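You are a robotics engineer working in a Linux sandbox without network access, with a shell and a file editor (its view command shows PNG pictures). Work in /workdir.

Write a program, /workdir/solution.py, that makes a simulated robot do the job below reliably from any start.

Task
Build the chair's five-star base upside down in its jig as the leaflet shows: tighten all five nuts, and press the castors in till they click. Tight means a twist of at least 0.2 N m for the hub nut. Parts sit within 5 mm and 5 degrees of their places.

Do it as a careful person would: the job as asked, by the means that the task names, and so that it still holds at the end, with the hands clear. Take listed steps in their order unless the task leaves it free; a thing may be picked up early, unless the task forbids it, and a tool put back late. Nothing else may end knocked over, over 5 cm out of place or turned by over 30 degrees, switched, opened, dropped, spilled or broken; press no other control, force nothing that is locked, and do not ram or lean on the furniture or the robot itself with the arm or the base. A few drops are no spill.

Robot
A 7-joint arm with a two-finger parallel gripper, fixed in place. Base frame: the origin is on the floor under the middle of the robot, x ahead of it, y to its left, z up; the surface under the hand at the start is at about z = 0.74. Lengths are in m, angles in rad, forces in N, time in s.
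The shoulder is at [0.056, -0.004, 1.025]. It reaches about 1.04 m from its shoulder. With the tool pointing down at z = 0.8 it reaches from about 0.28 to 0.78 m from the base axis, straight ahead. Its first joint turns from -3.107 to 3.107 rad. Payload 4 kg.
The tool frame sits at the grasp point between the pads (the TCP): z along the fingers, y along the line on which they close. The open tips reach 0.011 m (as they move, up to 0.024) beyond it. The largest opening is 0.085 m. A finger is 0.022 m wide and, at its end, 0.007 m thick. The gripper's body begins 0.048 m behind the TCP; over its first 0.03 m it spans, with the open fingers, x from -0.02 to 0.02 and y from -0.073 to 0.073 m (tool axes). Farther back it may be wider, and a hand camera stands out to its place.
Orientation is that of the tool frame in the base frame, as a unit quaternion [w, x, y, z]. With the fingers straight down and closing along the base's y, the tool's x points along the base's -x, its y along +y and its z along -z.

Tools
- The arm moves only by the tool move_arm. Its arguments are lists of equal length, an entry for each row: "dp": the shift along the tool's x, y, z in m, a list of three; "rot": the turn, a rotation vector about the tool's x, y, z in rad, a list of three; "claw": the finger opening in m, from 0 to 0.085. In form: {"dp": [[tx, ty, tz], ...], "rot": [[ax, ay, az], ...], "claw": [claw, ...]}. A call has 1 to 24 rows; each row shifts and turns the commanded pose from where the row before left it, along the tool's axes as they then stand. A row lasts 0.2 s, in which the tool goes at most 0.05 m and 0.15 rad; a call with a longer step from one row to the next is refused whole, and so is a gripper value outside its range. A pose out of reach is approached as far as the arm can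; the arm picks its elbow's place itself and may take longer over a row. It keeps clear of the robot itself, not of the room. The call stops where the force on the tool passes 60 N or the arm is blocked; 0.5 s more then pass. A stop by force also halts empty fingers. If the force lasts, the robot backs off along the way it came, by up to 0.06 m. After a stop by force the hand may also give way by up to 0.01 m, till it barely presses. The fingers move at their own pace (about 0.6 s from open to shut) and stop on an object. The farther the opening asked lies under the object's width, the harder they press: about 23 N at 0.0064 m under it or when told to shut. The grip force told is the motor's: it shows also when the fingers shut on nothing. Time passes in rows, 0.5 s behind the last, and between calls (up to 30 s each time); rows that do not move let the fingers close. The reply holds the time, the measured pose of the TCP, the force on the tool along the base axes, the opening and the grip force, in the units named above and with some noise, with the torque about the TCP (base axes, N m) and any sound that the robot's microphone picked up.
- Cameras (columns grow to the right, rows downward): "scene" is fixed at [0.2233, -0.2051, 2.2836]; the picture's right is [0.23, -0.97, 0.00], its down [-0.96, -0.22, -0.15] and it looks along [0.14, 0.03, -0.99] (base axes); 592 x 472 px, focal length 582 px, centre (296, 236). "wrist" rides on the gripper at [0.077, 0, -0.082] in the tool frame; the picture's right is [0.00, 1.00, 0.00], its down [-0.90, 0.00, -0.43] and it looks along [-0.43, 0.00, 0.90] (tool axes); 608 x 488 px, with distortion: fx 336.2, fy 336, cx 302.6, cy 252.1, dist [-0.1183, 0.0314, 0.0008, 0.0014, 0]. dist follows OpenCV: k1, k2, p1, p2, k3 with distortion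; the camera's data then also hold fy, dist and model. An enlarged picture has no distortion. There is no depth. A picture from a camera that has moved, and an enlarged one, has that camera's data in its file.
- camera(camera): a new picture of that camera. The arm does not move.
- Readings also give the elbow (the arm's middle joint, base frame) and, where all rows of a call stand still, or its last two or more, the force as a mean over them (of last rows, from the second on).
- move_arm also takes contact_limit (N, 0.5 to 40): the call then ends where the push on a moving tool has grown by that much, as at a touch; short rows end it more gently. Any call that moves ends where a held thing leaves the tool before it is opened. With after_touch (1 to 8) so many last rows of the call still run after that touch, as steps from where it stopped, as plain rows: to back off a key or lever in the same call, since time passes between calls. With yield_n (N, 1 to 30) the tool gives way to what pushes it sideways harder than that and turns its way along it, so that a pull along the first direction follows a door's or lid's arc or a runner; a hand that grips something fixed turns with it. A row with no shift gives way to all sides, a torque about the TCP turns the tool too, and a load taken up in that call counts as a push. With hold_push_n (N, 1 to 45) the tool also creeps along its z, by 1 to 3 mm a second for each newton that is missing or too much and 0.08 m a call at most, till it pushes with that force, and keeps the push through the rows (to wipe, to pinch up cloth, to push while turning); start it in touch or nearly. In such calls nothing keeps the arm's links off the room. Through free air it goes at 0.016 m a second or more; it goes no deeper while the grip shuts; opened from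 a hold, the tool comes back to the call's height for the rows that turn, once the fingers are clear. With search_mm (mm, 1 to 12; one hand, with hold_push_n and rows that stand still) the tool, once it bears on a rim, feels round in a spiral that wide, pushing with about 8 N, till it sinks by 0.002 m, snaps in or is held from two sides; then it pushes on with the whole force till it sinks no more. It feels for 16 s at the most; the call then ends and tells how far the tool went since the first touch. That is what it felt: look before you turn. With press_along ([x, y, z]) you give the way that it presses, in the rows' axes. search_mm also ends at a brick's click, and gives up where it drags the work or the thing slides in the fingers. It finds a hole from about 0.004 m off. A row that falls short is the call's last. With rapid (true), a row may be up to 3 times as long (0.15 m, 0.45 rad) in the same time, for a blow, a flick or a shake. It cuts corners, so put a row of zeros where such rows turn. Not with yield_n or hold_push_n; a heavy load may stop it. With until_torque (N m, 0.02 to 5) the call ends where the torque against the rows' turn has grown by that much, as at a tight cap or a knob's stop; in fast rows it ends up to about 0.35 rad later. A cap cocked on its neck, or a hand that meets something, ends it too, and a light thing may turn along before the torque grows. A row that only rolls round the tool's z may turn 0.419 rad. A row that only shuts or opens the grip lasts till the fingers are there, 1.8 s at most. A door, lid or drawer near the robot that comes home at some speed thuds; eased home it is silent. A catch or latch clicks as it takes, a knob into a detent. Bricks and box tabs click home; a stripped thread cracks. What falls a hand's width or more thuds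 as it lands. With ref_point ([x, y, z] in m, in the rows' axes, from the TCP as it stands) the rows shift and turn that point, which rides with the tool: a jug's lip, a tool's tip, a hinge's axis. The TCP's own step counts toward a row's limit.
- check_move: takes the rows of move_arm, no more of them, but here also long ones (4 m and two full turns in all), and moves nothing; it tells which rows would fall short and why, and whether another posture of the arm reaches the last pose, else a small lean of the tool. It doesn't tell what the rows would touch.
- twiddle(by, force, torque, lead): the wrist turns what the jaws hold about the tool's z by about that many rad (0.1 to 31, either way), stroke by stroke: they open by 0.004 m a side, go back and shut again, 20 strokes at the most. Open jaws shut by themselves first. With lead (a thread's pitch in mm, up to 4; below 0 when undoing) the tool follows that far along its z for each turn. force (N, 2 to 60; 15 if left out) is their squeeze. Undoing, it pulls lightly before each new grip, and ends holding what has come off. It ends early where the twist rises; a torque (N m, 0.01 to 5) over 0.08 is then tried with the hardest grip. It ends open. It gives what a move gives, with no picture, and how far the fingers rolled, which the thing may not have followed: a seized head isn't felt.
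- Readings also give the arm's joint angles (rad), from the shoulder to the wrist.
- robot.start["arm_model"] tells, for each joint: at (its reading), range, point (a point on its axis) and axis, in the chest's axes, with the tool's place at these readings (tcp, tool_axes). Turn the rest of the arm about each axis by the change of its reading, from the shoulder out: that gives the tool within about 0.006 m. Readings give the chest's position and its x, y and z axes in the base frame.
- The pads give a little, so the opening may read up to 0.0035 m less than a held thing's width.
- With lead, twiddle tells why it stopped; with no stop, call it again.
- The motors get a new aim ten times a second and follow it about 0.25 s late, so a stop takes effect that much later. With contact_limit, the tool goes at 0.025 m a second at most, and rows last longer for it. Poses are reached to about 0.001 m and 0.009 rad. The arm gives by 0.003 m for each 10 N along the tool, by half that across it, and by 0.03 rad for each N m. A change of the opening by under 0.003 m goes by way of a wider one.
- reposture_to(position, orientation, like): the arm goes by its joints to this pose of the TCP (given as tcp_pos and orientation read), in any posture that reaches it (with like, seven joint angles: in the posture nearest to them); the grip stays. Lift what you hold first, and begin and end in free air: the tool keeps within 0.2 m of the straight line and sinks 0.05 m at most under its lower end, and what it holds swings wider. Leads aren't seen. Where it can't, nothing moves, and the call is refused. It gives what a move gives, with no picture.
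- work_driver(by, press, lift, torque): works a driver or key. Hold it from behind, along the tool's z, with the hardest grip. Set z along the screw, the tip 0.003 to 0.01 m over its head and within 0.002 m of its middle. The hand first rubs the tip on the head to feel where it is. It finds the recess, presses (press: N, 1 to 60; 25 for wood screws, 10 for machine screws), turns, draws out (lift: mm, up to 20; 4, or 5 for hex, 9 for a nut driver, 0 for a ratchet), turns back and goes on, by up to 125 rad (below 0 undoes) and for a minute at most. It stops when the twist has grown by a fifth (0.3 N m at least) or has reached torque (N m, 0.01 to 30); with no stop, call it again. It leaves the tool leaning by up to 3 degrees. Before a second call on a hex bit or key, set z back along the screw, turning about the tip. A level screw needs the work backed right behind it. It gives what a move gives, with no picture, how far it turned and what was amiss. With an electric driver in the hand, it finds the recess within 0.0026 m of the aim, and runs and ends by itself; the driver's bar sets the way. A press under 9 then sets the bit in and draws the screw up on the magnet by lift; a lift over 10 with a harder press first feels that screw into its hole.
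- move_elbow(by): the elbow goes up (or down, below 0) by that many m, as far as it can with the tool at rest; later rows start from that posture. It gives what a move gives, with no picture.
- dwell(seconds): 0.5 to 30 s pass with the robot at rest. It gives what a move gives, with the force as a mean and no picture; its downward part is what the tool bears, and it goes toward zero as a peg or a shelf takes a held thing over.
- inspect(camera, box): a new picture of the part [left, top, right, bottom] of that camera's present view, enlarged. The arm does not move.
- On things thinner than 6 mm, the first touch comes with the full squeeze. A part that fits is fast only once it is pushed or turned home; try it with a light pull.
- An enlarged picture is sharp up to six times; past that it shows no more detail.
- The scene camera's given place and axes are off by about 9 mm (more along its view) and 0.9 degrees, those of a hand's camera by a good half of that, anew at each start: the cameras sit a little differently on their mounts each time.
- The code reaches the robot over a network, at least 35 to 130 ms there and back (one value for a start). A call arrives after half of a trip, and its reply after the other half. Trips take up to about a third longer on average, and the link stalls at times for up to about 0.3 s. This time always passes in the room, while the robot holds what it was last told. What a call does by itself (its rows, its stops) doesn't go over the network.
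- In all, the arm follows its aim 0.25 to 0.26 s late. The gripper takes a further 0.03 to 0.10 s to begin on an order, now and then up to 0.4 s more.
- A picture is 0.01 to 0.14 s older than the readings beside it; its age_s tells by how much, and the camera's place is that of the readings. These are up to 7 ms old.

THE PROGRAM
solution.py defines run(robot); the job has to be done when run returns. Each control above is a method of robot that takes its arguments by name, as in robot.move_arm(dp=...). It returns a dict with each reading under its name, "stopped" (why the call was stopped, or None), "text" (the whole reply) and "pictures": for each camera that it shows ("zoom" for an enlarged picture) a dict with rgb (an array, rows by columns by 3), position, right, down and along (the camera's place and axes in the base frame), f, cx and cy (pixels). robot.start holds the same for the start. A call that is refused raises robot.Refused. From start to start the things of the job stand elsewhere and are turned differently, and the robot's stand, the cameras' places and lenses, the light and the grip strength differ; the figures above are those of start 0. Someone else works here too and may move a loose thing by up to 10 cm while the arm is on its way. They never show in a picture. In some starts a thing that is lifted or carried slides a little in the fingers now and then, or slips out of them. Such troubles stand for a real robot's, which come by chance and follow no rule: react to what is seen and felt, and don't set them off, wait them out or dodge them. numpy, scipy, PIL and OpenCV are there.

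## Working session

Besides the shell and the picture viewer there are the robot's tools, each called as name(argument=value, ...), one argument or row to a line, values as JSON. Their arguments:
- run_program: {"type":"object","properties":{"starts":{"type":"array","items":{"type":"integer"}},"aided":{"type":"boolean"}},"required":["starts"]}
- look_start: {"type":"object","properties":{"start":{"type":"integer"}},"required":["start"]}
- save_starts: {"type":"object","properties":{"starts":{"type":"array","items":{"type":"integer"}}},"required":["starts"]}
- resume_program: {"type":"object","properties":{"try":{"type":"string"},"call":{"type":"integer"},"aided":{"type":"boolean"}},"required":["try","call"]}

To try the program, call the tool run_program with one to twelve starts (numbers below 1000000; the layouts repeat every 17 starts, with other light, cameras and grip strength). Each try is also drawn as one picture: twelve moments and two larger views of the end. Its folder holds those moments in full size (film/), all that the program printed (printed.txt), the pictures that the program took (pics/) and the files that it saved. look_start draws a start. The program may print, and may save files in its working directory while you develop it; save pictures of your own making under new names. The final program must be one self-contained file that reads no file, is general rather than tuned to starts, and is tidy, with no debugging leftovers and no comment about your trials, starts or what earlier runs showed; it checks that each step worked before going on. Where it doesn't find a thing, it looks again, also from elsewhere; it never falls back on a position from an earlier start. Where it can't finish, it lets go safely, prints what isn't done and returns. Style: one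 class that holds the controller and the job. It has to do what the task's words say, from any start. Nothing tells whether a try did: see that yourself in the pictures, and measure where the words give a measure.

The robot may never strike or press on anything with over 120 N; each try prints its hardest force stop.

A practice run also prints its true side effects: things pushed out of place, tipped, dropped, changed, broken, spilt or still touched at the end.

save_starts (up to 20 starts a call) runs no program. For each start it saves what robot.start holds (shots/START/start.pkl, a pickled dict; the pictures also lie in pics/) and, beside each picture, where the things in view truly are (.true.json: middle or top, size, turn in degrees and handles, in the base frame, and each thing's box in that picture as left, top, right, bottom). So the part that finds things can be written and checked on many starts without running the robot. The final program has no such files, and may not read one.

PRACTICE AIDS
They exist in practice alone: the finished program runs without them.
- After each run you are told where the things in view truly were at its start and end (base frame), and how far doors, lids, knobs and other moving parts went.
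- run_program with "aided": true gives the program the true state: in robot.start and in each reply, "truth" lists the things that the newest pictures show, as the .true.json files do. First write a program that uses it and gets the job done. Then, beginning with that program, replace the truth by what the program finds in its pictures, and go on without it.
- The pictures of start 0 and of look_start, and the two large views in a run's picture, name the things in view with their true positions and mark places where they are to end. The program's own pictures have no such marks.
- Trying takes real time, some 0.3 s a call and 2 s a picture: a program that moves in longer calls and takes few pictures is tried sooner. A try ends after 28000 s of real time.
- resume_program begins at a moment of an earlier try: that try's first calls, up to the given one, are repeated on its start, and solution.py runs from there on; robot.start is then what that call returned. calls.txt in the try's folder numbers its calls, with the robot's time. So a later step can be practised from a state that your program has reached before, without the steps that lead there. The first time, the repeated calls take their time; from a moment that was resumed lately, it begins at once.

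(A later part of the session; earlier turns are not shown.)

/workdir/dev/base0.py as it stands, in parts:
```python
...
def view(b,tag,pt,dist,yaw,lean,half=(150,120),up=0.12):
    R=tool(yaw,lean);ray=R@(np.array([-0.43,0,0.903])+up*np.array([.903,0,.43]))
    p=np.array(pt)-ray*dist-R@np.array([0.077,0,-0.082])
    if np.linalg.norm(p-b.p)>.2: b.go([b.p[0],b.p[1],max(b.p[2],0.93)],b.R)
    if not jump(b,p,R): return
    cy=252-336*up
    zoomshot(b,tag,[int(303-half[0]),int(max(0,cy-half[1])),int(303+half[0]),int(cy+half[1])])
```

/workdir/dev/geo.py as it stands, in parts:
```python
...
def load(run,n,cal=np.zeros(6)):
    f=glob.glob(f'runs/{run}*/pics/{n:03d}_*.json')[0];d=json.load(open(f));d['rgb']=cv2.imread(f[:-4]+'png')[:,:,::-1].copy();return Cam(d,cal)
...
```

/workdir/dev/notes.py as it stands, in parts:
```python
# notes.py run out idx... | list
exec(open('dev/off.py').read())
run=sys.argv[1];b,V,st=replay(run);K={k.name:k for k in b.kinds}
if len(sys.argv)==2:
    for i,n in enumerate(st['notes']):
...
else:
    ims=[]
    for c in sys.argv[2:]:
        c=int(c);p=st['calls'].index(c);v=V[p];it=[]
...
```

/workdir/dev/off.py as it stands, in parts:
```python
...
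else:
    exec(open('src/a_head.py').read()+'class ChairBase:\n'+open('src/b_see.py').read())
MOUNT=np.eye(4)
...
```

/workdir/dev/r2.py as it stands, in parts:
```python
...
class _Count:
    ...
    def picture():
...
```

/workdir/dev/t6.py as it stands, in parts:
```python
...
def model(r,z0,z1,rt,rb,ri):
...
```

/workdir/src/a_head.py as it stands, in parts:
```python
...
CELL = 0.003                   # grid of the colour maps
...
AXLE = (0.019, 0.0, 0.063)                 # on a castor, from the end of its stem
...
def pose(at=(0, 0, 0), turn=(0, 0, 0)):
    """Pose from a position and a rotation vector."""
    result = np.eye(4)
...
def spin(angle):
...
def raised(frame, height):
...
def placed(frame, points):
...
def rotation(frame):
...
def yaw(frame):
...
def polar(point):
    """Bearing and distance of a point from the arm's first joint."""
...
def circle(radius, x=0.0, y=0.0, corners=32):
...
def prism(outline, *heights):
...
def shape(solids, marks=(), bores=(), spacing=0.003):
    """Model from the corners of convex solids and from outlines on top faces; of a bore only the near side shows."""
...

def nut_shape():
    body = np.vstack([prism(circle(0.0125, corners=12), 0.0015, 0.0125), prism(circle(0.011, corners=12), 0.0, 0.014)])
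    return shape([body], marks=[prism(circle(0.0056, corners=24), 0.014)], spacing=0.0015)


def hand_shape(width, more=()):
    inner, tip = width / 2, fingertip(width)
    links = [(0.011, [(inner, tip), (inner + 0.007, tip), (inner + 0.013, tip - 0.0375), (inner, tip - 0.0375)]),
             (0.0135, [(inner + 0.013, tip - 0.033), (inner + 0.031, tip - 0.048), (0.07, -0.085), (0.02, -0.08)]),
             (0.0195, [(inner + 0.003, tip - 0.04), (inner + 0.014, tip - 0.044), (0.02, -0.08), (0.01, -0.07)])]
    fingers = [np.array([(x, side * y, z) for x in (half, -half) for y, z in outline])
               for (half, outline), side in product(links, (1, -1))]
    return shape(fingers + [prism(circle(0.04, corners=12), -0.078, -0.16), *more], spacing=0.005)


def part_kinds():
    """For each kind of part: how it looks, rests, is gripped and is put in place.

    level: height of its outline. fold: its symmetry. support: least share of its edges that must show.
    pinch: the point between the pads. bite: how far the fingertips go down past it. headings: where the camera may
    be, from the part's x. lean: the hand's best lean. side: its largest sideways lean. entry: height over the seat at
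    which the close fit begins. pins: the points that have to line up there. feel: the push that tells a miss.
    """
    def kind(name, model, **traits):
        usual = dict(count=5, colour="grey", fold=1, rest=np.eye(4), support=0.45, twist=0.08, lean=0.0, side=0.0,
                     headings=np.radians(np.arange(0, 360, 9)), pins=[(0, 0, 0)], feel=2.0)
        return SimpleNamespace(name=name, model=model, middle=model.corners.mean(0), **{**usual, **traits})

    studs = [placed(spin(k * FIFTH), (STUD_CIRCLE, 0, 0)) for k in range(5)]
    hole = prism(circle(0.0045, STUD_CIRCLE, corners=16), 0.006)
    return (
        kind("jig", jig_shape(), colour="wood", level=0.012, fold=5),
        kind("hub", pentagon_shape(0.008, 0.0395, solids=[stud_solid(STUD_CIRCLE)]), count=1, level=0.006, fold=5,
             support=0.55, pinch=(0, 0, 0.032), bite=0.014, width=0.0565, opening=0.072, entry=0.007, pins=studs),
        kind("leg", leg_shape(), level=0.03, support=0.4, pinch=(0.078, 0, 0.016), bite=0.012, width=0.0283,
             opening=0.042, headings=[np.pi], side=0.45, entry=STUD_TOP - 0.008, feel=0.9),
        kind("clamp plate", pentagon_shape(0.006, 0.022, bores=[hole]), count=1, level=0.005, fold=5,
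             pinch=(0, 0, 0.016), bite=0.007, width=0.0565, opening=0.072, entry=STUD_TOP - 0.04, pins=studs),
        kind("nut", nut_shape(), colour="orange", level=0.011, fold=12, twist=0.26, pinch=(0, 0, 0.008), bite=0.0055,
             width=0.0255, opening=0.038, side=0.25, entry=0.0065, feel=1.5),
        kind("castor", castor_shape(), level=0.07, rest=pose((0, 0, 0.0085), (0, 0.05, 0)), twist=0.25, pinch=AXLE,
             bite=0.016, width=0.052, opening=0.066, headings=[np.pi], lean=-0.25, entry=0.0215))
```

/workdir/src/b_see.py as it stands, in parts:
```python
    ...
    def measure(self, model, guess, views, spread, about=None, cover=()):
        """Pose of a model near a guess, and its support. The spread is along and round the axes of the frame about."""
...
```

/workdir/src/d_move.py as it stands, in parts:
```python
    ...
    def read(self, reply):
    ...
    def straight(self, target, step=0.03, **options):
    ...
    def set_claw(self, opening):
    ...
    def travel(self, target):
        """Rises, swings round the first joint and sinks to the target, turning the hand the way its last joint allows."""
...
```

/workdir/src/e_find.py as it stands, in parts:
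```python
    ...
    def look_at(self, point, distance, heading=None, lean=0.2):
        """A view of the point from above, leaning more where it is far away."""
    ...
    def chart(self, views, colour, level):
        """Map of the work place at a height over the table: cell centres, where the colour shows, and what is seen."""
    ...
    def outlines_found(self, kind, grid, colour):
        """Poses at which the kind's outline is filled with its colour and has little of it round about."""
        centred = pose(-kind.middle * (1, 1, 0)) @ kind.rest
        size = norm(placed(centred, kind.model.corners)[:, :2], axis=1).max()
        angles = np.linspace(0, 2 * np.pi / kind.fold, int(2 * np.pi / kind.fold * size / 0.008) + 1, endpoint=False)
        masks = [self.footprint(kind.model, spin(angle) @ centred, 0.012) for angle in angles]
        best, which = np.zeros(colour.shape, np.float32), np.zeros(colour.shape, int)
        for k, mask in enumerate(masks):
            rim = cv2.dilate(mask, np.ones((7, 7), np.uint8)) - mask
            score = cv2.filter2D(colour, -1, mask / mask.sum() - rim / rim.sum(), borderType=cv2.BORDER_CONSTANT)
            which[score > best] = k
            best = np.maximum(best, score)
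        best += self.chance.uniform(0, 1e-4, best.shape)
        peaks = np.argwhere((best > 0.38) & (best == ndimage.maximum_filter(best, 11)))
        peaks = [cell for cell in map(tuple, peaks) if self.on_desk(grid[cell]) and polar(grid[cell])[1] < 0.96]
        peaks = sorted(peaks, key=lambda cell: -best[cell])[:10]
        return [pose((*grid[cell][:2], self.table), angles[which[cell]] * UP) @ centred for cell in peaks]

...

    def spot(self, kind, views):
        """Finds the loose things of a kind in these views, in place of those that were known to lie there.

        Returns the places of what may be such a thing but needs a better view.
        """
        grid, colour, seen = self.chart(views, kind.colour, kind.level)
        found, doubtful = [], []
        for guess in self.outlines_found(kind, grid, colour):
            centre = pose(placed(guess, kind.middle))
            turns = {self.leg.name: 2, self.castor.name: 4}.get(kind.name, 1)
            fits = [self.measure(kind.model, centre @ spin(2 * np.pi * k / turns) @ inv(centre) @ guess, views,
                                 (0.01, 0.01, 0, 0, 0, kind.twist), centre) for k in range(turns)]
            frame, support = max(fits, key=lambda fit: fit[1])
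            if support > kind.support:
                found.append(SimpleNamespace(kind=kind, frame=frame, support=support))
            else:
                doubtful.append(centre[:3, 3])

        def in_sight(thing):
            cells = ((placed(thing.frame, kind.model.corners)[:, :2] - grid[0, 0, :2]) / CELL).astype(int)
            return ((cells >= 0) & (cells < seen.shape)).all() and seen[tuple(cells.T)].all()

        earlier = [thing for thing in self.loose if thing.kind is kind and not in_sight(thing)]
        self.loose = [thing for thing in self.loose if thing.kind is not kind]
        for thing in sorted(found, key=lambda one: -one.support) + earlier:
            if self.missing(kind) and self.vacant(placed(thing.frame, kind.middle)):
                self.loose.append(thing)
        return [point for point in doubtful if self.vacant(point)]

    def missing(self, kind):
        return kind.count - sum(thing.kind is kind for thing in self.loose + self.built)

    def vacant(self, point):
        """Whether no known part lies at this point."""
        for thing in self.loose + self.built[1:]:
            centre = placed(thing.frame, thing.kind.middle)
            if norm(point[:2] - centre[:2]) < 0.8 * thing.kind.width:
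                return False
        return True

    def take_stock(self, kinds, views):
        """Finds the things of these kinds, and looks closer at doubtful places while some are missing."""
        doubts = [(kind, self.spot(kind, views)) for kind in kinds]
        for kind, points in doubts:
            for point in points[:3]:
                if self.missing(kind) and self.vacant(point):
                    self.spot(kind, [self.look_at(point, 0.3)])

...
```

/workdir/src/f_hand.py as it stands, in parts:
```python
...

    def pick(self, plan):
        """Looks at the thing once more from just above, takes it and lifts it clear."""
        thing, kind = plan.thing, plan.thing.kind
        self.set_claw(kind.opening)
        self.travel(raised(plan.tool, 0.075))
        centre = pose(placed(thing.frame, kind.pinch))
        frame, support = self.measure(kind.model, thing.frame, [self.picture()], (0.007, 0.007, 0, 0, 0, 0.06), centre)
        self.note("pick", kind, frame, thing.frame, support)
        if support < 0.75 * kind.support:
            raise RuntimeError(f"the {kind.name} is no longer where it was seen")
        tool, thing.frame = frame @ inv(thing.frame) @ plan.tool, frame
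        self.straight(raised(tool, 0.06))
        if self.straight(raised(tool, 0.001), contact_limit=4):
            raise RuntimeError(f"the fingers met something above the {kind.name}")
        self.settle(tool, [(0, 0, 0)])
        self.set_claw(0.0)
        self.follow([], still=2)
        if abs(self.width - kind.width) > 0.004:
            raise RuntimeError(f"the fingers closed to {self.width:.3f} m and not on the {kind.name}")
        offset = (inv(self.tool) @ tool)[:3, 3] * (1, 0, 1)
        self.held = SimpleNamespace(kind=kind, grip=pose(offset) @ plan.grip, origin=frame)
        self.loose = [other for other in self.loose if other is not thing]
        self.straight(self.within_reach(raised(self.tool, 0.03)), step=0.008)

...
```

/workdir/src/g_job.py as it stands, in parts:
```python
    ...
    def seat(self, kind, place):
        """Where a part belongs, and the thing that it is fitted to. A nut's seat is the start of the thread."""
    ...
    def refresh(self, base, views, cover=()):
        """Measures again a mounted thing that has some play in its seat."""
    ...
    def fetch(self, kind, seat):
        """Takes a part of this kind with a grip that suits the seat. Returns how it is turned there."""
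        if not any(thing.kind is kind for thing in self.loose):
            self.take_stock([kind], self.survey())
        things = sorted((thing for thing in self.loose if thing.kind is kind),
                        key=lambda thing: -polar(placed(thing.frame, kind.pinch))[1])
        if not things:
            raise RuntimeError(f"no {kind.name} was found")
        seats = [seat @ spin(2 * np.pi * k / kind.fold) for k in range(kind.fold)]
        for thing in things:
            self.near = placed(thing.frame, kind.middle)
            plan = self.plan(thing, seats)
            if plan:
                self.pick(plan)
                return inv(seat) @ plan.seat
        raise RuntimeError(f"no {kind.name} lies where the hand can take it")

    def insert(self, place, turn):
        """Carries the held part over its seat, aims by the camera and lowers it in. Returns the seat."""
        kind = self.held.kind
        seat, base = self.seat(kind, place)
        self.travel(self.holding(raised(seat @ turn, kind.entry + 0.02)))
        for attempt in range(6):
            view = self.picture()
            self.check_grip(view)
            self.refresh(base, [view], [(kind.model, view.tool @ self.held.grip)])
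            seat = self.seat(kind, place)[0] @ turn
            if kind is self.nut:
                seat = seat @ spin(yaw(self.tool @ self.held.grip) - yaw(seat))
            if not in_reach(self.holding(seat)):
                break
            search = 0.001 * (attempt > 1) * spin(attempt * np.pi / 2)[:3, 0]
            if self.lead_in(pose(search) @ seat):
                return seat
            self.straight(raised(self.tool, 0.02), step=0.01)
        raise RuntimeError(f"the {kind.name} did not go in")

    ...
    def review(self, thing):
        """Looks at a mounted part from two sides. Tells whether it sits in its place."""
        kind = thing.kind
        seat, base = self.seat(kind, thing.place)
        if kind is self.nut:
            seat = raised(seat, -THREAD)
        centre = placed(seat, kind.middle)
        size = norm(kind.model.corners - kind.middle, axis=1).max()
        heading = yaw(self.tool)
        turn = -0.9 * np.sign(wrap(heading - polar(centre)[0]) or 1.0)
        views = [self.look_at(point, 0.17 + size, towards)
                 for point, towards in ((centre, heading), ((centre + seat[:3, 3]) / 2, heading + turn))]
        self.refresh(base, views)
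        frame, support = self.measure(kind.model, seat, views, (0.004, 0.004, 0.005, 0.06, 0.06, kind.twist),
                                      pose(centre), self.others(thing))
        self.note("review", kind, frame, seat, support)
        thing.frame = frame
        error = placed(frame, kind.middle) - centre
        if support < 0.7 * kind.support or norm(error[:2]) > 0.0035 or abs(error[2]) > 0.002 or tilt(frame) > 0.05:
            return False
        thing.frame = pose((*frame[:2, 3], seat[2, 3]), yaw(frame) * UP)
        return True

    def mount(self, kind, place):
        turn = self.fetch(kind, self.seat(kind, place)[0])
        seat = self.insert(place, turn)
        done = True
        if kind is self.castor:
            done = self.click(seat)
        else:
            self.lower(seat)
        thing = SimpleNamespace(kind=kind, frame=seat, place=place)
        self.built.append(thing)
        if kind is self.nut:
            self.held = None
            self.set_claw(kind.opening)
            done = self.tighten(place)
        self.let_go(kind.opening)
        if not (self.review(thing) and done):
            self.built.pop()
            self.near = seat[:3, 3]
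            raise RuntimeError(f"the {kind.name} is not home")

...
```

View /workdir/dev/v.png

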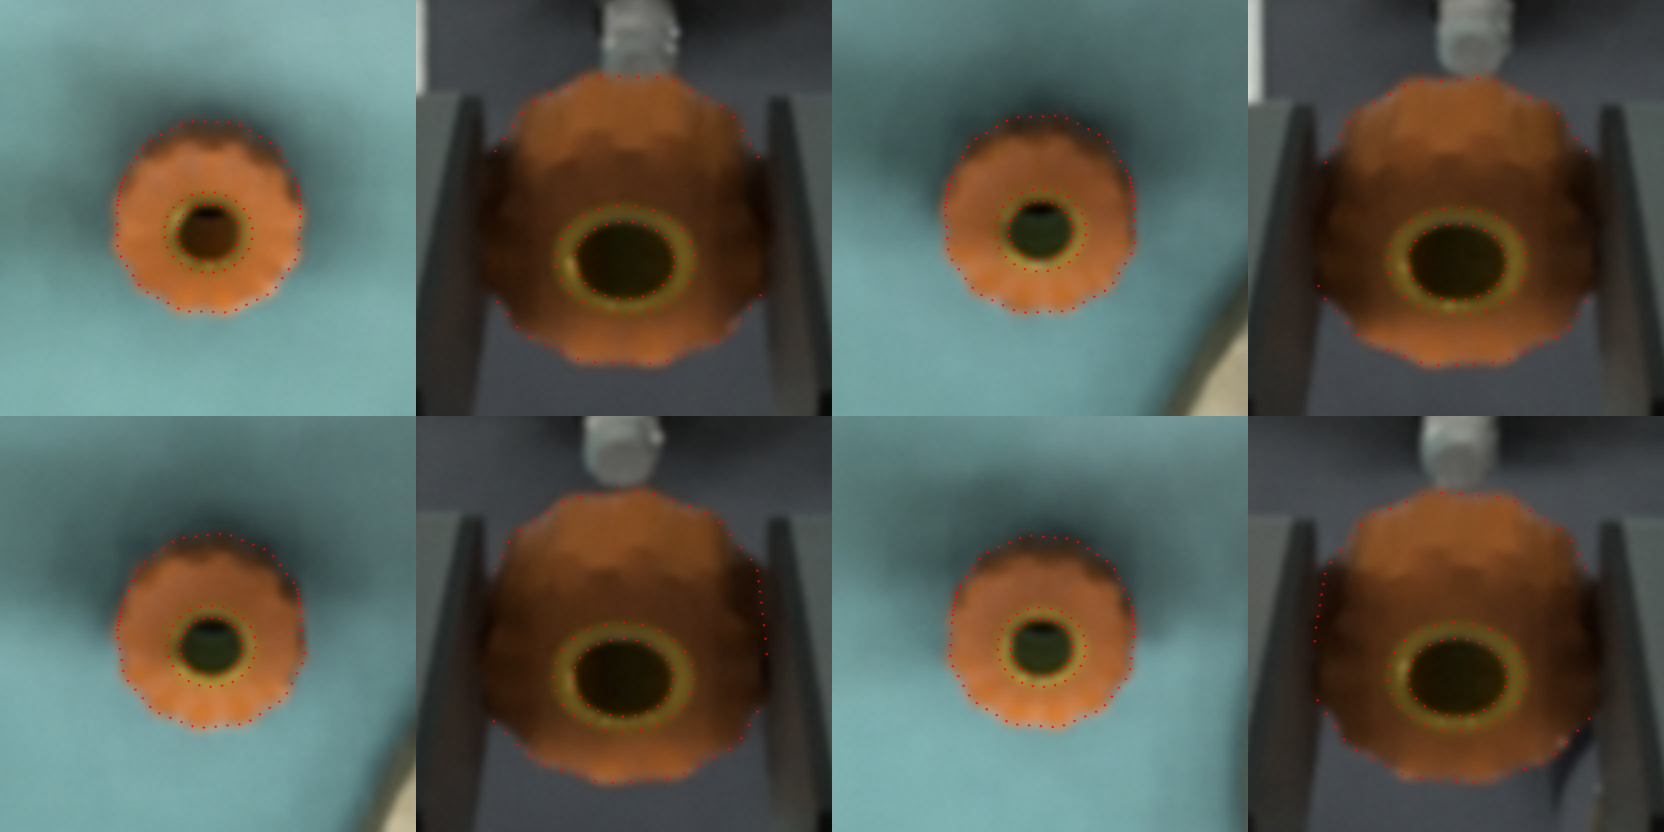

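View /workdir/dev/v1.png

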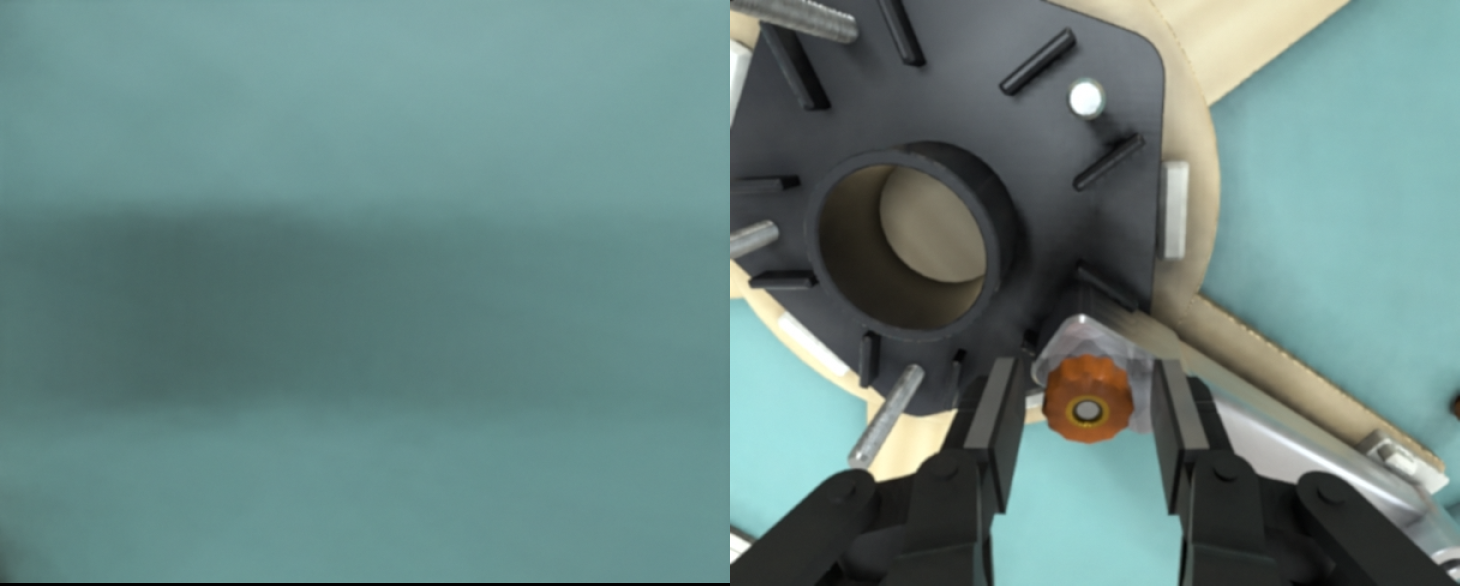

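```bash
cd /workdir; python3 - <<'E'
p='src/a_head.py';s=open(p).read()
a=s.index('def nut_shape');b=s.index('def hand_shape')
s=s[:a]+'''def nut_shape():
    body = np.vstack([prism(circle(0.0123, corners=12), 0.004, 0.0135), prism(circle(0.0116, corners=12), 0.014)])
    return shape([body, prism(circle(0.007, corners=12), 0.0, 0.004)], spacing=0.0015,
                 marks=[prism(circle(radius, corners=24), 0.014) for radius in (0.0042, 0.0059)])


'''+s[b:]
s=s.replace("pinch=(0, 0, 0.008), bite=0.0055","pinch=(0, 0, 0.009), bite=0.0062")
open(p,'w').write(s)
E
python3 dev/notes.py 017_start0 | sed -n 1,40p | tr '\n' ';'; python3 - <<'E'
import pickle;print(pickle.load(open('/workdir/runs/017_start0/state.pkl','rb'))['calls'][:40])
E
python3 dev/notes.py 017_start0 78 96 98 138 140 193 2>&1 | tail -1;  python3 dev/notes.py 017_start0 78 96 98 115 138 140
```

```text
0 pick hub pic 11 call 26;1 grip hub pic 12 call 37;8 review hub pic 14 call 60;9 pick leg pic 15 call 63;10 grip leg pic 16 call 78;11 base hub pic 16 call 78;17 grip leg pic 17 call 90;19 base hub pic 19 call 98;20 review leg pic 19 call 98;21 pick leg pic 20 call 101;22 grip leg pic 21 call 115;23 base hub pic 21 call 115;29 grip leg pic 22 call 132;31 base hub pic 24 call 140;32 review leg pic 24 call 140;33 pick leg pic 25 call 142;34 grip leg pic 26 call 155;35 base hub pic 26 call 155;41 grip leg pic 27 call 167;42 grip leg pic 28 call 169;43 base hub pic 28 call 169;49 grip leg pic 29 call 177;51 base hub pic 31 call 185;52 review leg pic 31 call 185;53 pick leg pic 32 call 187;54 grip leg pic 33 call 195;55 base hub pic 33 call 195;61 grip leg pic 34 call 205;63 base hub pic 36 call 213;64 review leg pic 36 call 213;65 pick leg pic 37 call 215;66 pick leg pic 43 call 234;67 grip leg pic 44 call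 247;68 base hub pic 44 call 247;74 grip leg pic 45 call 256;76 base hub pic 47 call 264;77 review leg pic 47 call 264;78 pick clamp plate pic 48 call 267;79 grip clamp plate pic 49 call 280;80 base hub pic 49 call 280;[2, 4, 6, 8, 10, 12, 14, 16, 18, 20, 22, 26, 37, 58, 60, 63, 78, 90, 96, 98, 101, 115, 132, 138, 140, 142, 155, 167, 169, 177, 183, 185, 187, 195, 205, 211, 213, 215, 222, 224]
ValueError: 193 is not in list
```

View /workdir/dev/v.png

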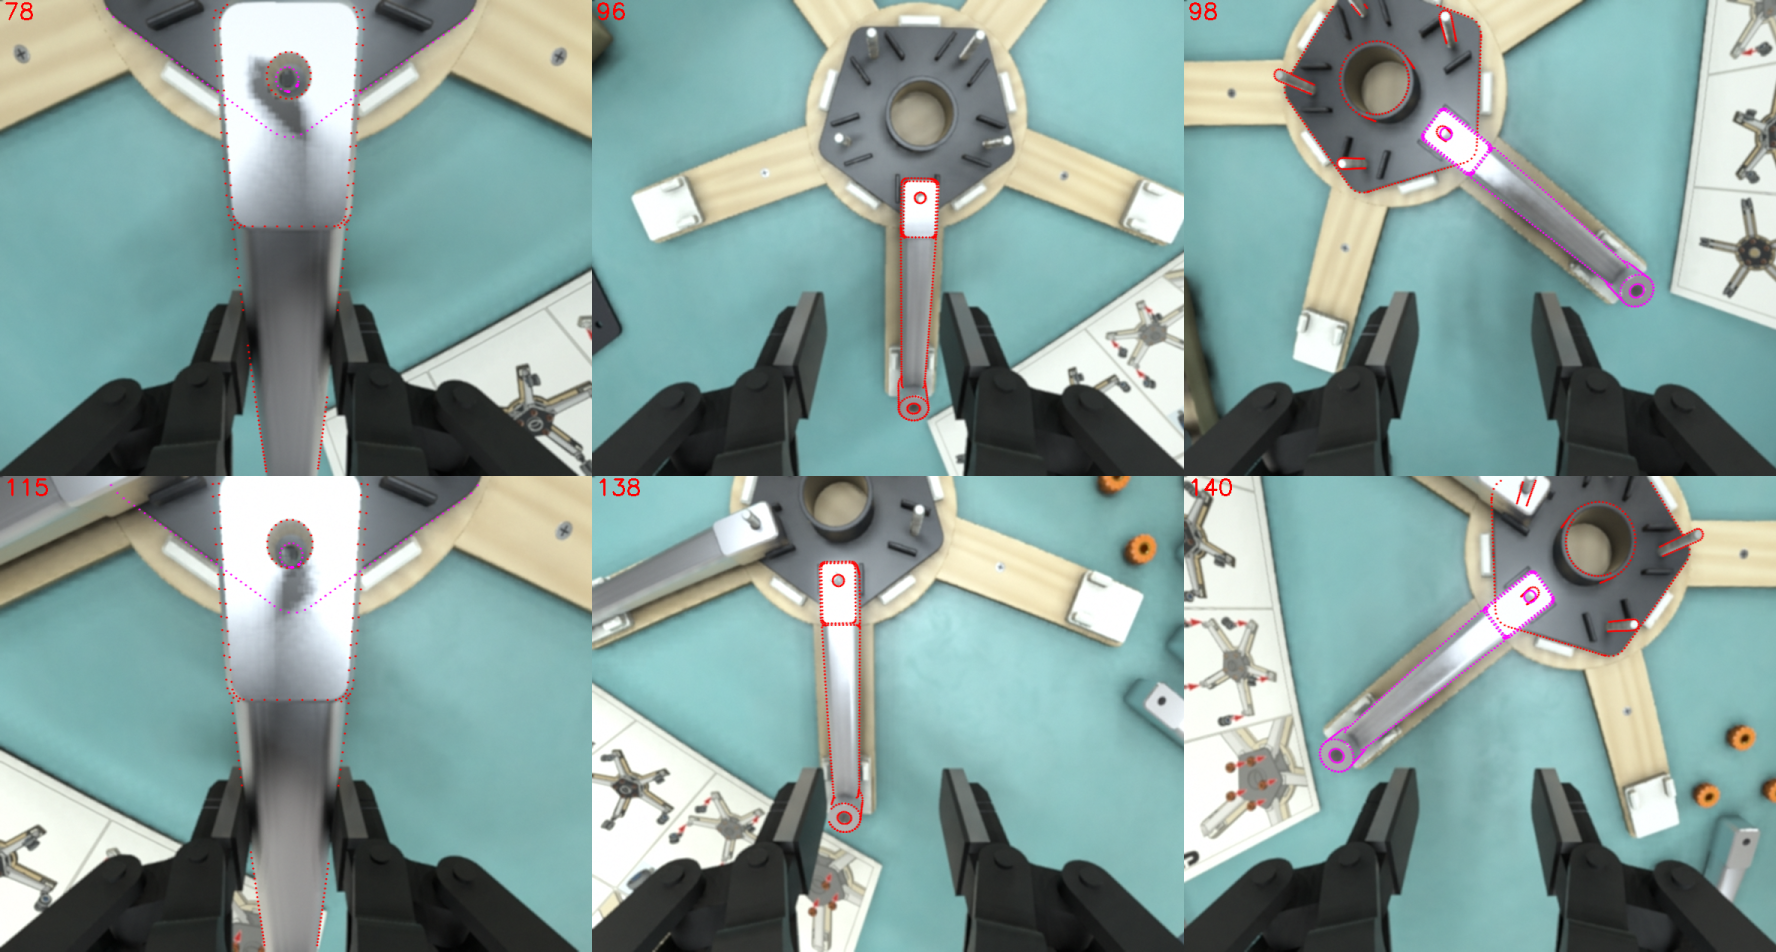

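```bash
cd /workdir; python3 - <<'E'
p='src/a_head.py';s=open(p).read()
s=s.replace("support=0.45, twist=0.08, lean=0.0, side=0.0,","support=0.45, twist=0.08, turns=1, lean=0.0, side=0.0,")
s=s.replace('''level=0.03, support=0.4, pinch''','''level=0.03, support=0.45, turns=2, pinch''')
s=s.replace("twist=0.25, pinch=AXLE","support=0.55, twist=0.25, turns=4, pinch=AXLE")
open(p,'w').write(s)

p='src/e_find.py';s=open(p).read()
a=s.index('    def spot(');b=s.index('    def missing')
s=s[:a]+'''    def recognise(self, kind, guess, views, spread=0.01):
        """Pose and support of a thing lying near a guess, which may have it the wrong way round."""
        centre = pose(placed(guess, kind.middle))
        fits = [self.measure(kind.model, centre @ spin(2 * np.pi * k / kind.turns) @ inv(centre) @ guess, views,
                             (spread, spread, 0, 0, 0, kind.twist), centre) for k in range(kind.turns)]
        return max(fits, key=lambda fit: fit[1] + 0.03 * (fit is fits[0]))

    def spot(self, kind, views):
        """Finds the loose things of a kind in these views, in place of those that were known to lie there.

        Returns the places of what may be such a thing but needs a better view.
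        """
        grid, colour, seen = self.chart(views, kind.colour, kind.level)
        for thing in [thing for thing in self.loose if thing.kind is kind]:
            cells = (placed(thing.frame, kind.model.corners)[:, :2] - grid[0, 0, :2]) / CELL
            if ndimage.map_coordinates(seen, cells.T, order=0).all():
                thing.frame, thing.support = self.recognise(kind, thing.frame, views, 0.005)
        self.loose = [thing for thing in self.loose if thing.support > 0.9 * thing.kind.support]
        found, doubtful = [], []
        for guess in self.outlines_found(kind, grid, colour):
            if self.vacant(placed(guess, kind.middle)):
                frame, support = self.recognise(kind, guess, views)
                if support > kind.support:
                    found.append(SimpleNamespace(kind=kind, frame=frame, support=support))
                else:
                    doubtful.append(placed(guess, kind.middle))
        for thing in sorted(found, key=lambda one: -one.support):
            if self.missing(kind) and self.vacant(placed(thing.frame, kind.middle)):
                self.loose.append(thing)
        return doubtful

'''+s[b:]
s=s.replace('''        for thing in self.loose + self.built[1:]:
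            centre = placed(thing.frame, thing.kind.middle)
            if norm(point[:2] - centre[:2]) < 0.8 * thing.kind.width:
                return False
        return True''','''        for thing in self.loose + self.built[1:]:
            corners = placed(thing.frame, thing.kind.model.corners)[:, :2].astype(np.float32)
            if cv2.pointPolygonTest(cv2.convexHull(corners), point[:2].tolist(), False) >= 0:
                return False
        return True''')
s=s.replace('''        peaks = sorted(peaks, key=lambda cell: -best[cell])[:10]''','''        peaks = sorted(peaks, key=lambda cell: -best[cell])[:14]''')
s=s.replace('''        for kind, points in doubts:
            for point in points[:3]:
''','''        for kind, points in doubts:
            for point in [point for point in points if self.vacant(point)][:3]:
''')
open(p,'w').write(s)

p='src/f_hand.py';s=open(p).read()
a=s.index('    def pick(');b=s.index('        self.straight(raised(tool, 0.06))')
s=s[:a]+'''    def approach(self, plan):
        """Goes above the thing and measures it from close by. Tells whether the plan still holds."""
        thing, kind = plan.thing, plan.thing.kind
        self.set_claw(kind.opening)
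        self.travel(raised(plan.tool, 0.075))
        frame, thing.support = self.recognise(kind, thing.frame, [self.picture()], 0.008)
        self.note("pick", kind, frame, thing.frame, thing.support)
        if thing.support < 0.85 * kind.support:
            self.loose.remove(thing)
            raise RuntimeError(f"the {kind.name} is no longer where it was seen")
        before, plan.tool, thing.frame = plan.tool, frame @ inv(thing.frame) @ plan.tool, frame
        return norm((plan.tool - before)[:3, 3]) < 0.003 and norm(rotation(inv(before) @ plan.tool)) < 0.15

    def pick(self, plan):
        """Takes the thing from just above it and lifts it clear."""
        thing, kind, tool = plan.thing, plan.thing.kind, plan.tool
'''+s[b:]
s=s.replace("origin=frame)\n        self.loose = [other for other in self.loose if other is not thing]","origin=thing.frame)\n        self.loose = [other for other in self.loose if other is not thing]")
s=s.replace("            self.loose.remove(thing)\n","            self.loose = [other for other in self.loose if other is not thing]\n")
open(p,'w').write(s)

p='src/g_job.py';s=open(p).read()
a=s.index('        things = sorted((thing for thing in self.loose');b=s.index('    def insert(')
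s=s[:a]+'''        seats = [seat @ spin(2 * np.pi * k / kind.fold) for k in range(kind.fold)]
        for _ in range(4):
            things = sorted((thing for thing in self.loose if thing.kind is kind),
                            key=lambda thing: -polar(placed(thing.frame, kind.pinch))[1])
            plan = next(filter(None, (self.plan(thing, seats) for thing in things)), None)
            if plan is None:
                break
            if self.approach(plan):
                self.pick(plan)
                return inv(seat) @ plan.seat
        raise RuntimeError(f"no {kind.name} was found where the hand can take it")

'''+s[b:]
a=s.index('        heading = yaw(self.tool)');b=s.index('        self.refresh(base, views)\n        frame')
s=s[:a]+'''        turns = (1.5, -1.5) if self.roll > 0 else (-1.5, 1.5)
        views = [self.look_at((centre + seat[:3, 3]) / 2, 0.17 + size, polar(centre)[0] + turn, -0.05) for turn in turns]
'''+s[b:]
s=s.replace("            self.near = seat[:3, 3]\n","")
open(p,'w').write(s)
E
python3 dev/t4.py | grep -v "^nut 0\|^leg 0\|castor [0-4] \["; python3 dev/build.py dev/r2.py
```

```text
hub 1.0 [[0.481, -0.608, 0.773]] [(0.723, -0.476, 0.05, 0.88)]
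leg 5.3 [[0.535, -0.794, 0.76], [0.427, -0.794, 0.76], [0.469, 0.172, 0.76], [0.85, -0.026, 0.76], [0.523, 0.175, 0.76]] [(0.457, 0.295, 1.61, 0.67), (0.597, 0.275, 1.6, 0.66), (0.523, 0.296, 1.63, 0.66), (0.398, 0.238, 1.51, 0.6), (0.737, 0.19, 2.05, 0.58)]
clamp plate 0.5 [] [(0.481, -0.607, 0.6, 0.73)]
nut 1.7 [] [(0.282, -0.037, 0.02, 0.84), (0.401, 0.026, 0.04, 0.8), (0.292, 0.077, 0.03, 0.77), (0.431, 0.089, 0.0, 0.77), (0.346, 0.089, 0.01, 0.76)]
castor 7.9 [[0.334, -0.698, 0.8], [0.529, -0.773, 0.8], [0.502, 0.106, 0.8], [0.732, -0.312, 0.8], [0.497, -0.384, 0.8]] [(0.328, -0.523, 0.09, 0.76), (0.329, -0.606, -0.09, 0.74), (0.328, -0.366, -0.09, 0.74), (0.328, -0.445, 0.0, 0.66)]
hub 0 [ 0.7234 -0.4761] 0.2 (array([ 0.7215, -0.4737,  0.7808, -0.2726, -0.2195, -0.8927]), array([ 0.5727, -0.1488,  0.7928, -0.1068, -0.3333, -0.3101]))
clamp plate 0 [ 0.4812 -0.6074] 0.2 (array([ 0.4808, -0.606 ,  0.7703, -0.0961, -0.0277, -1.2898]), array([ 0.5743, -0.1497,  0.8223,  0.0004, -0.1   ,  0.004 ]))
hub 1.3 [[0.493, -0.383, 0.773]] [(0.73, -0.334, 0.23, 0.82)]
leg 6.0 [[0.751, 0.277, 0.76], [0.841, 0.226, 0.76], [0.847, 0.028, 0.76]] [(0.734, 0.39, 1.7, 0.68), (0.606, 0.396, 1.46, 0.67), (0.511, 0.525, 1.54, 0.66), (0.425, 0.508, 1.58, 0.61), (0.37, 0.531, 1.53, 0.54)]
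clamp plate 0.6 [] [(0.493, -0.384, 0.47, 0.66)]
nut 1.1 [] [(0.409, 0.114, -0.01, 0.83), (0.311, 0.136, 0.05, 0.82), (0.301, 0.287, 0.02, 0.81), (0.308, 0.412, 0.04, 0.8), (0.341, 0.351, -0.01, 0.78)]
castor 8.1 [[0.506, 0.269, 0.8], [0.48, -0.219, 0.8], [0.756, -0.09, 0.8], [0.826, 0.316, 0.8], [0.761, 0.207, 0.8]] [(0.328, -0.166, -0.09, 0.7), (0.328, -0.406, -0.09, 0.68), (0.328, -0.485, -0.0, 0.67), (0.327, -0.244, 0.01, 0.65), (0.327, -0.323, 0.08, 0.64)]
hub 0 [ 0.7302 -0.3344] 0.1 (array([ 0.7291, -0.3341,  0.7798, -0.0364, -0.1455, -0.2448]), array([ 0.5742,  0.0502,  0.7918,  0.0234, -0.1482,  0.1568]))
clamp plate 0 [ 0.4929 -0.3837] 0.2 (array([ 0.4929, -0.3837,  0.7694, -0.    ,  0.    , -0.9484]), array([ 0.5753,  0.0504,  0.8214, -0.    , -0.    ,  0.4709]))
```

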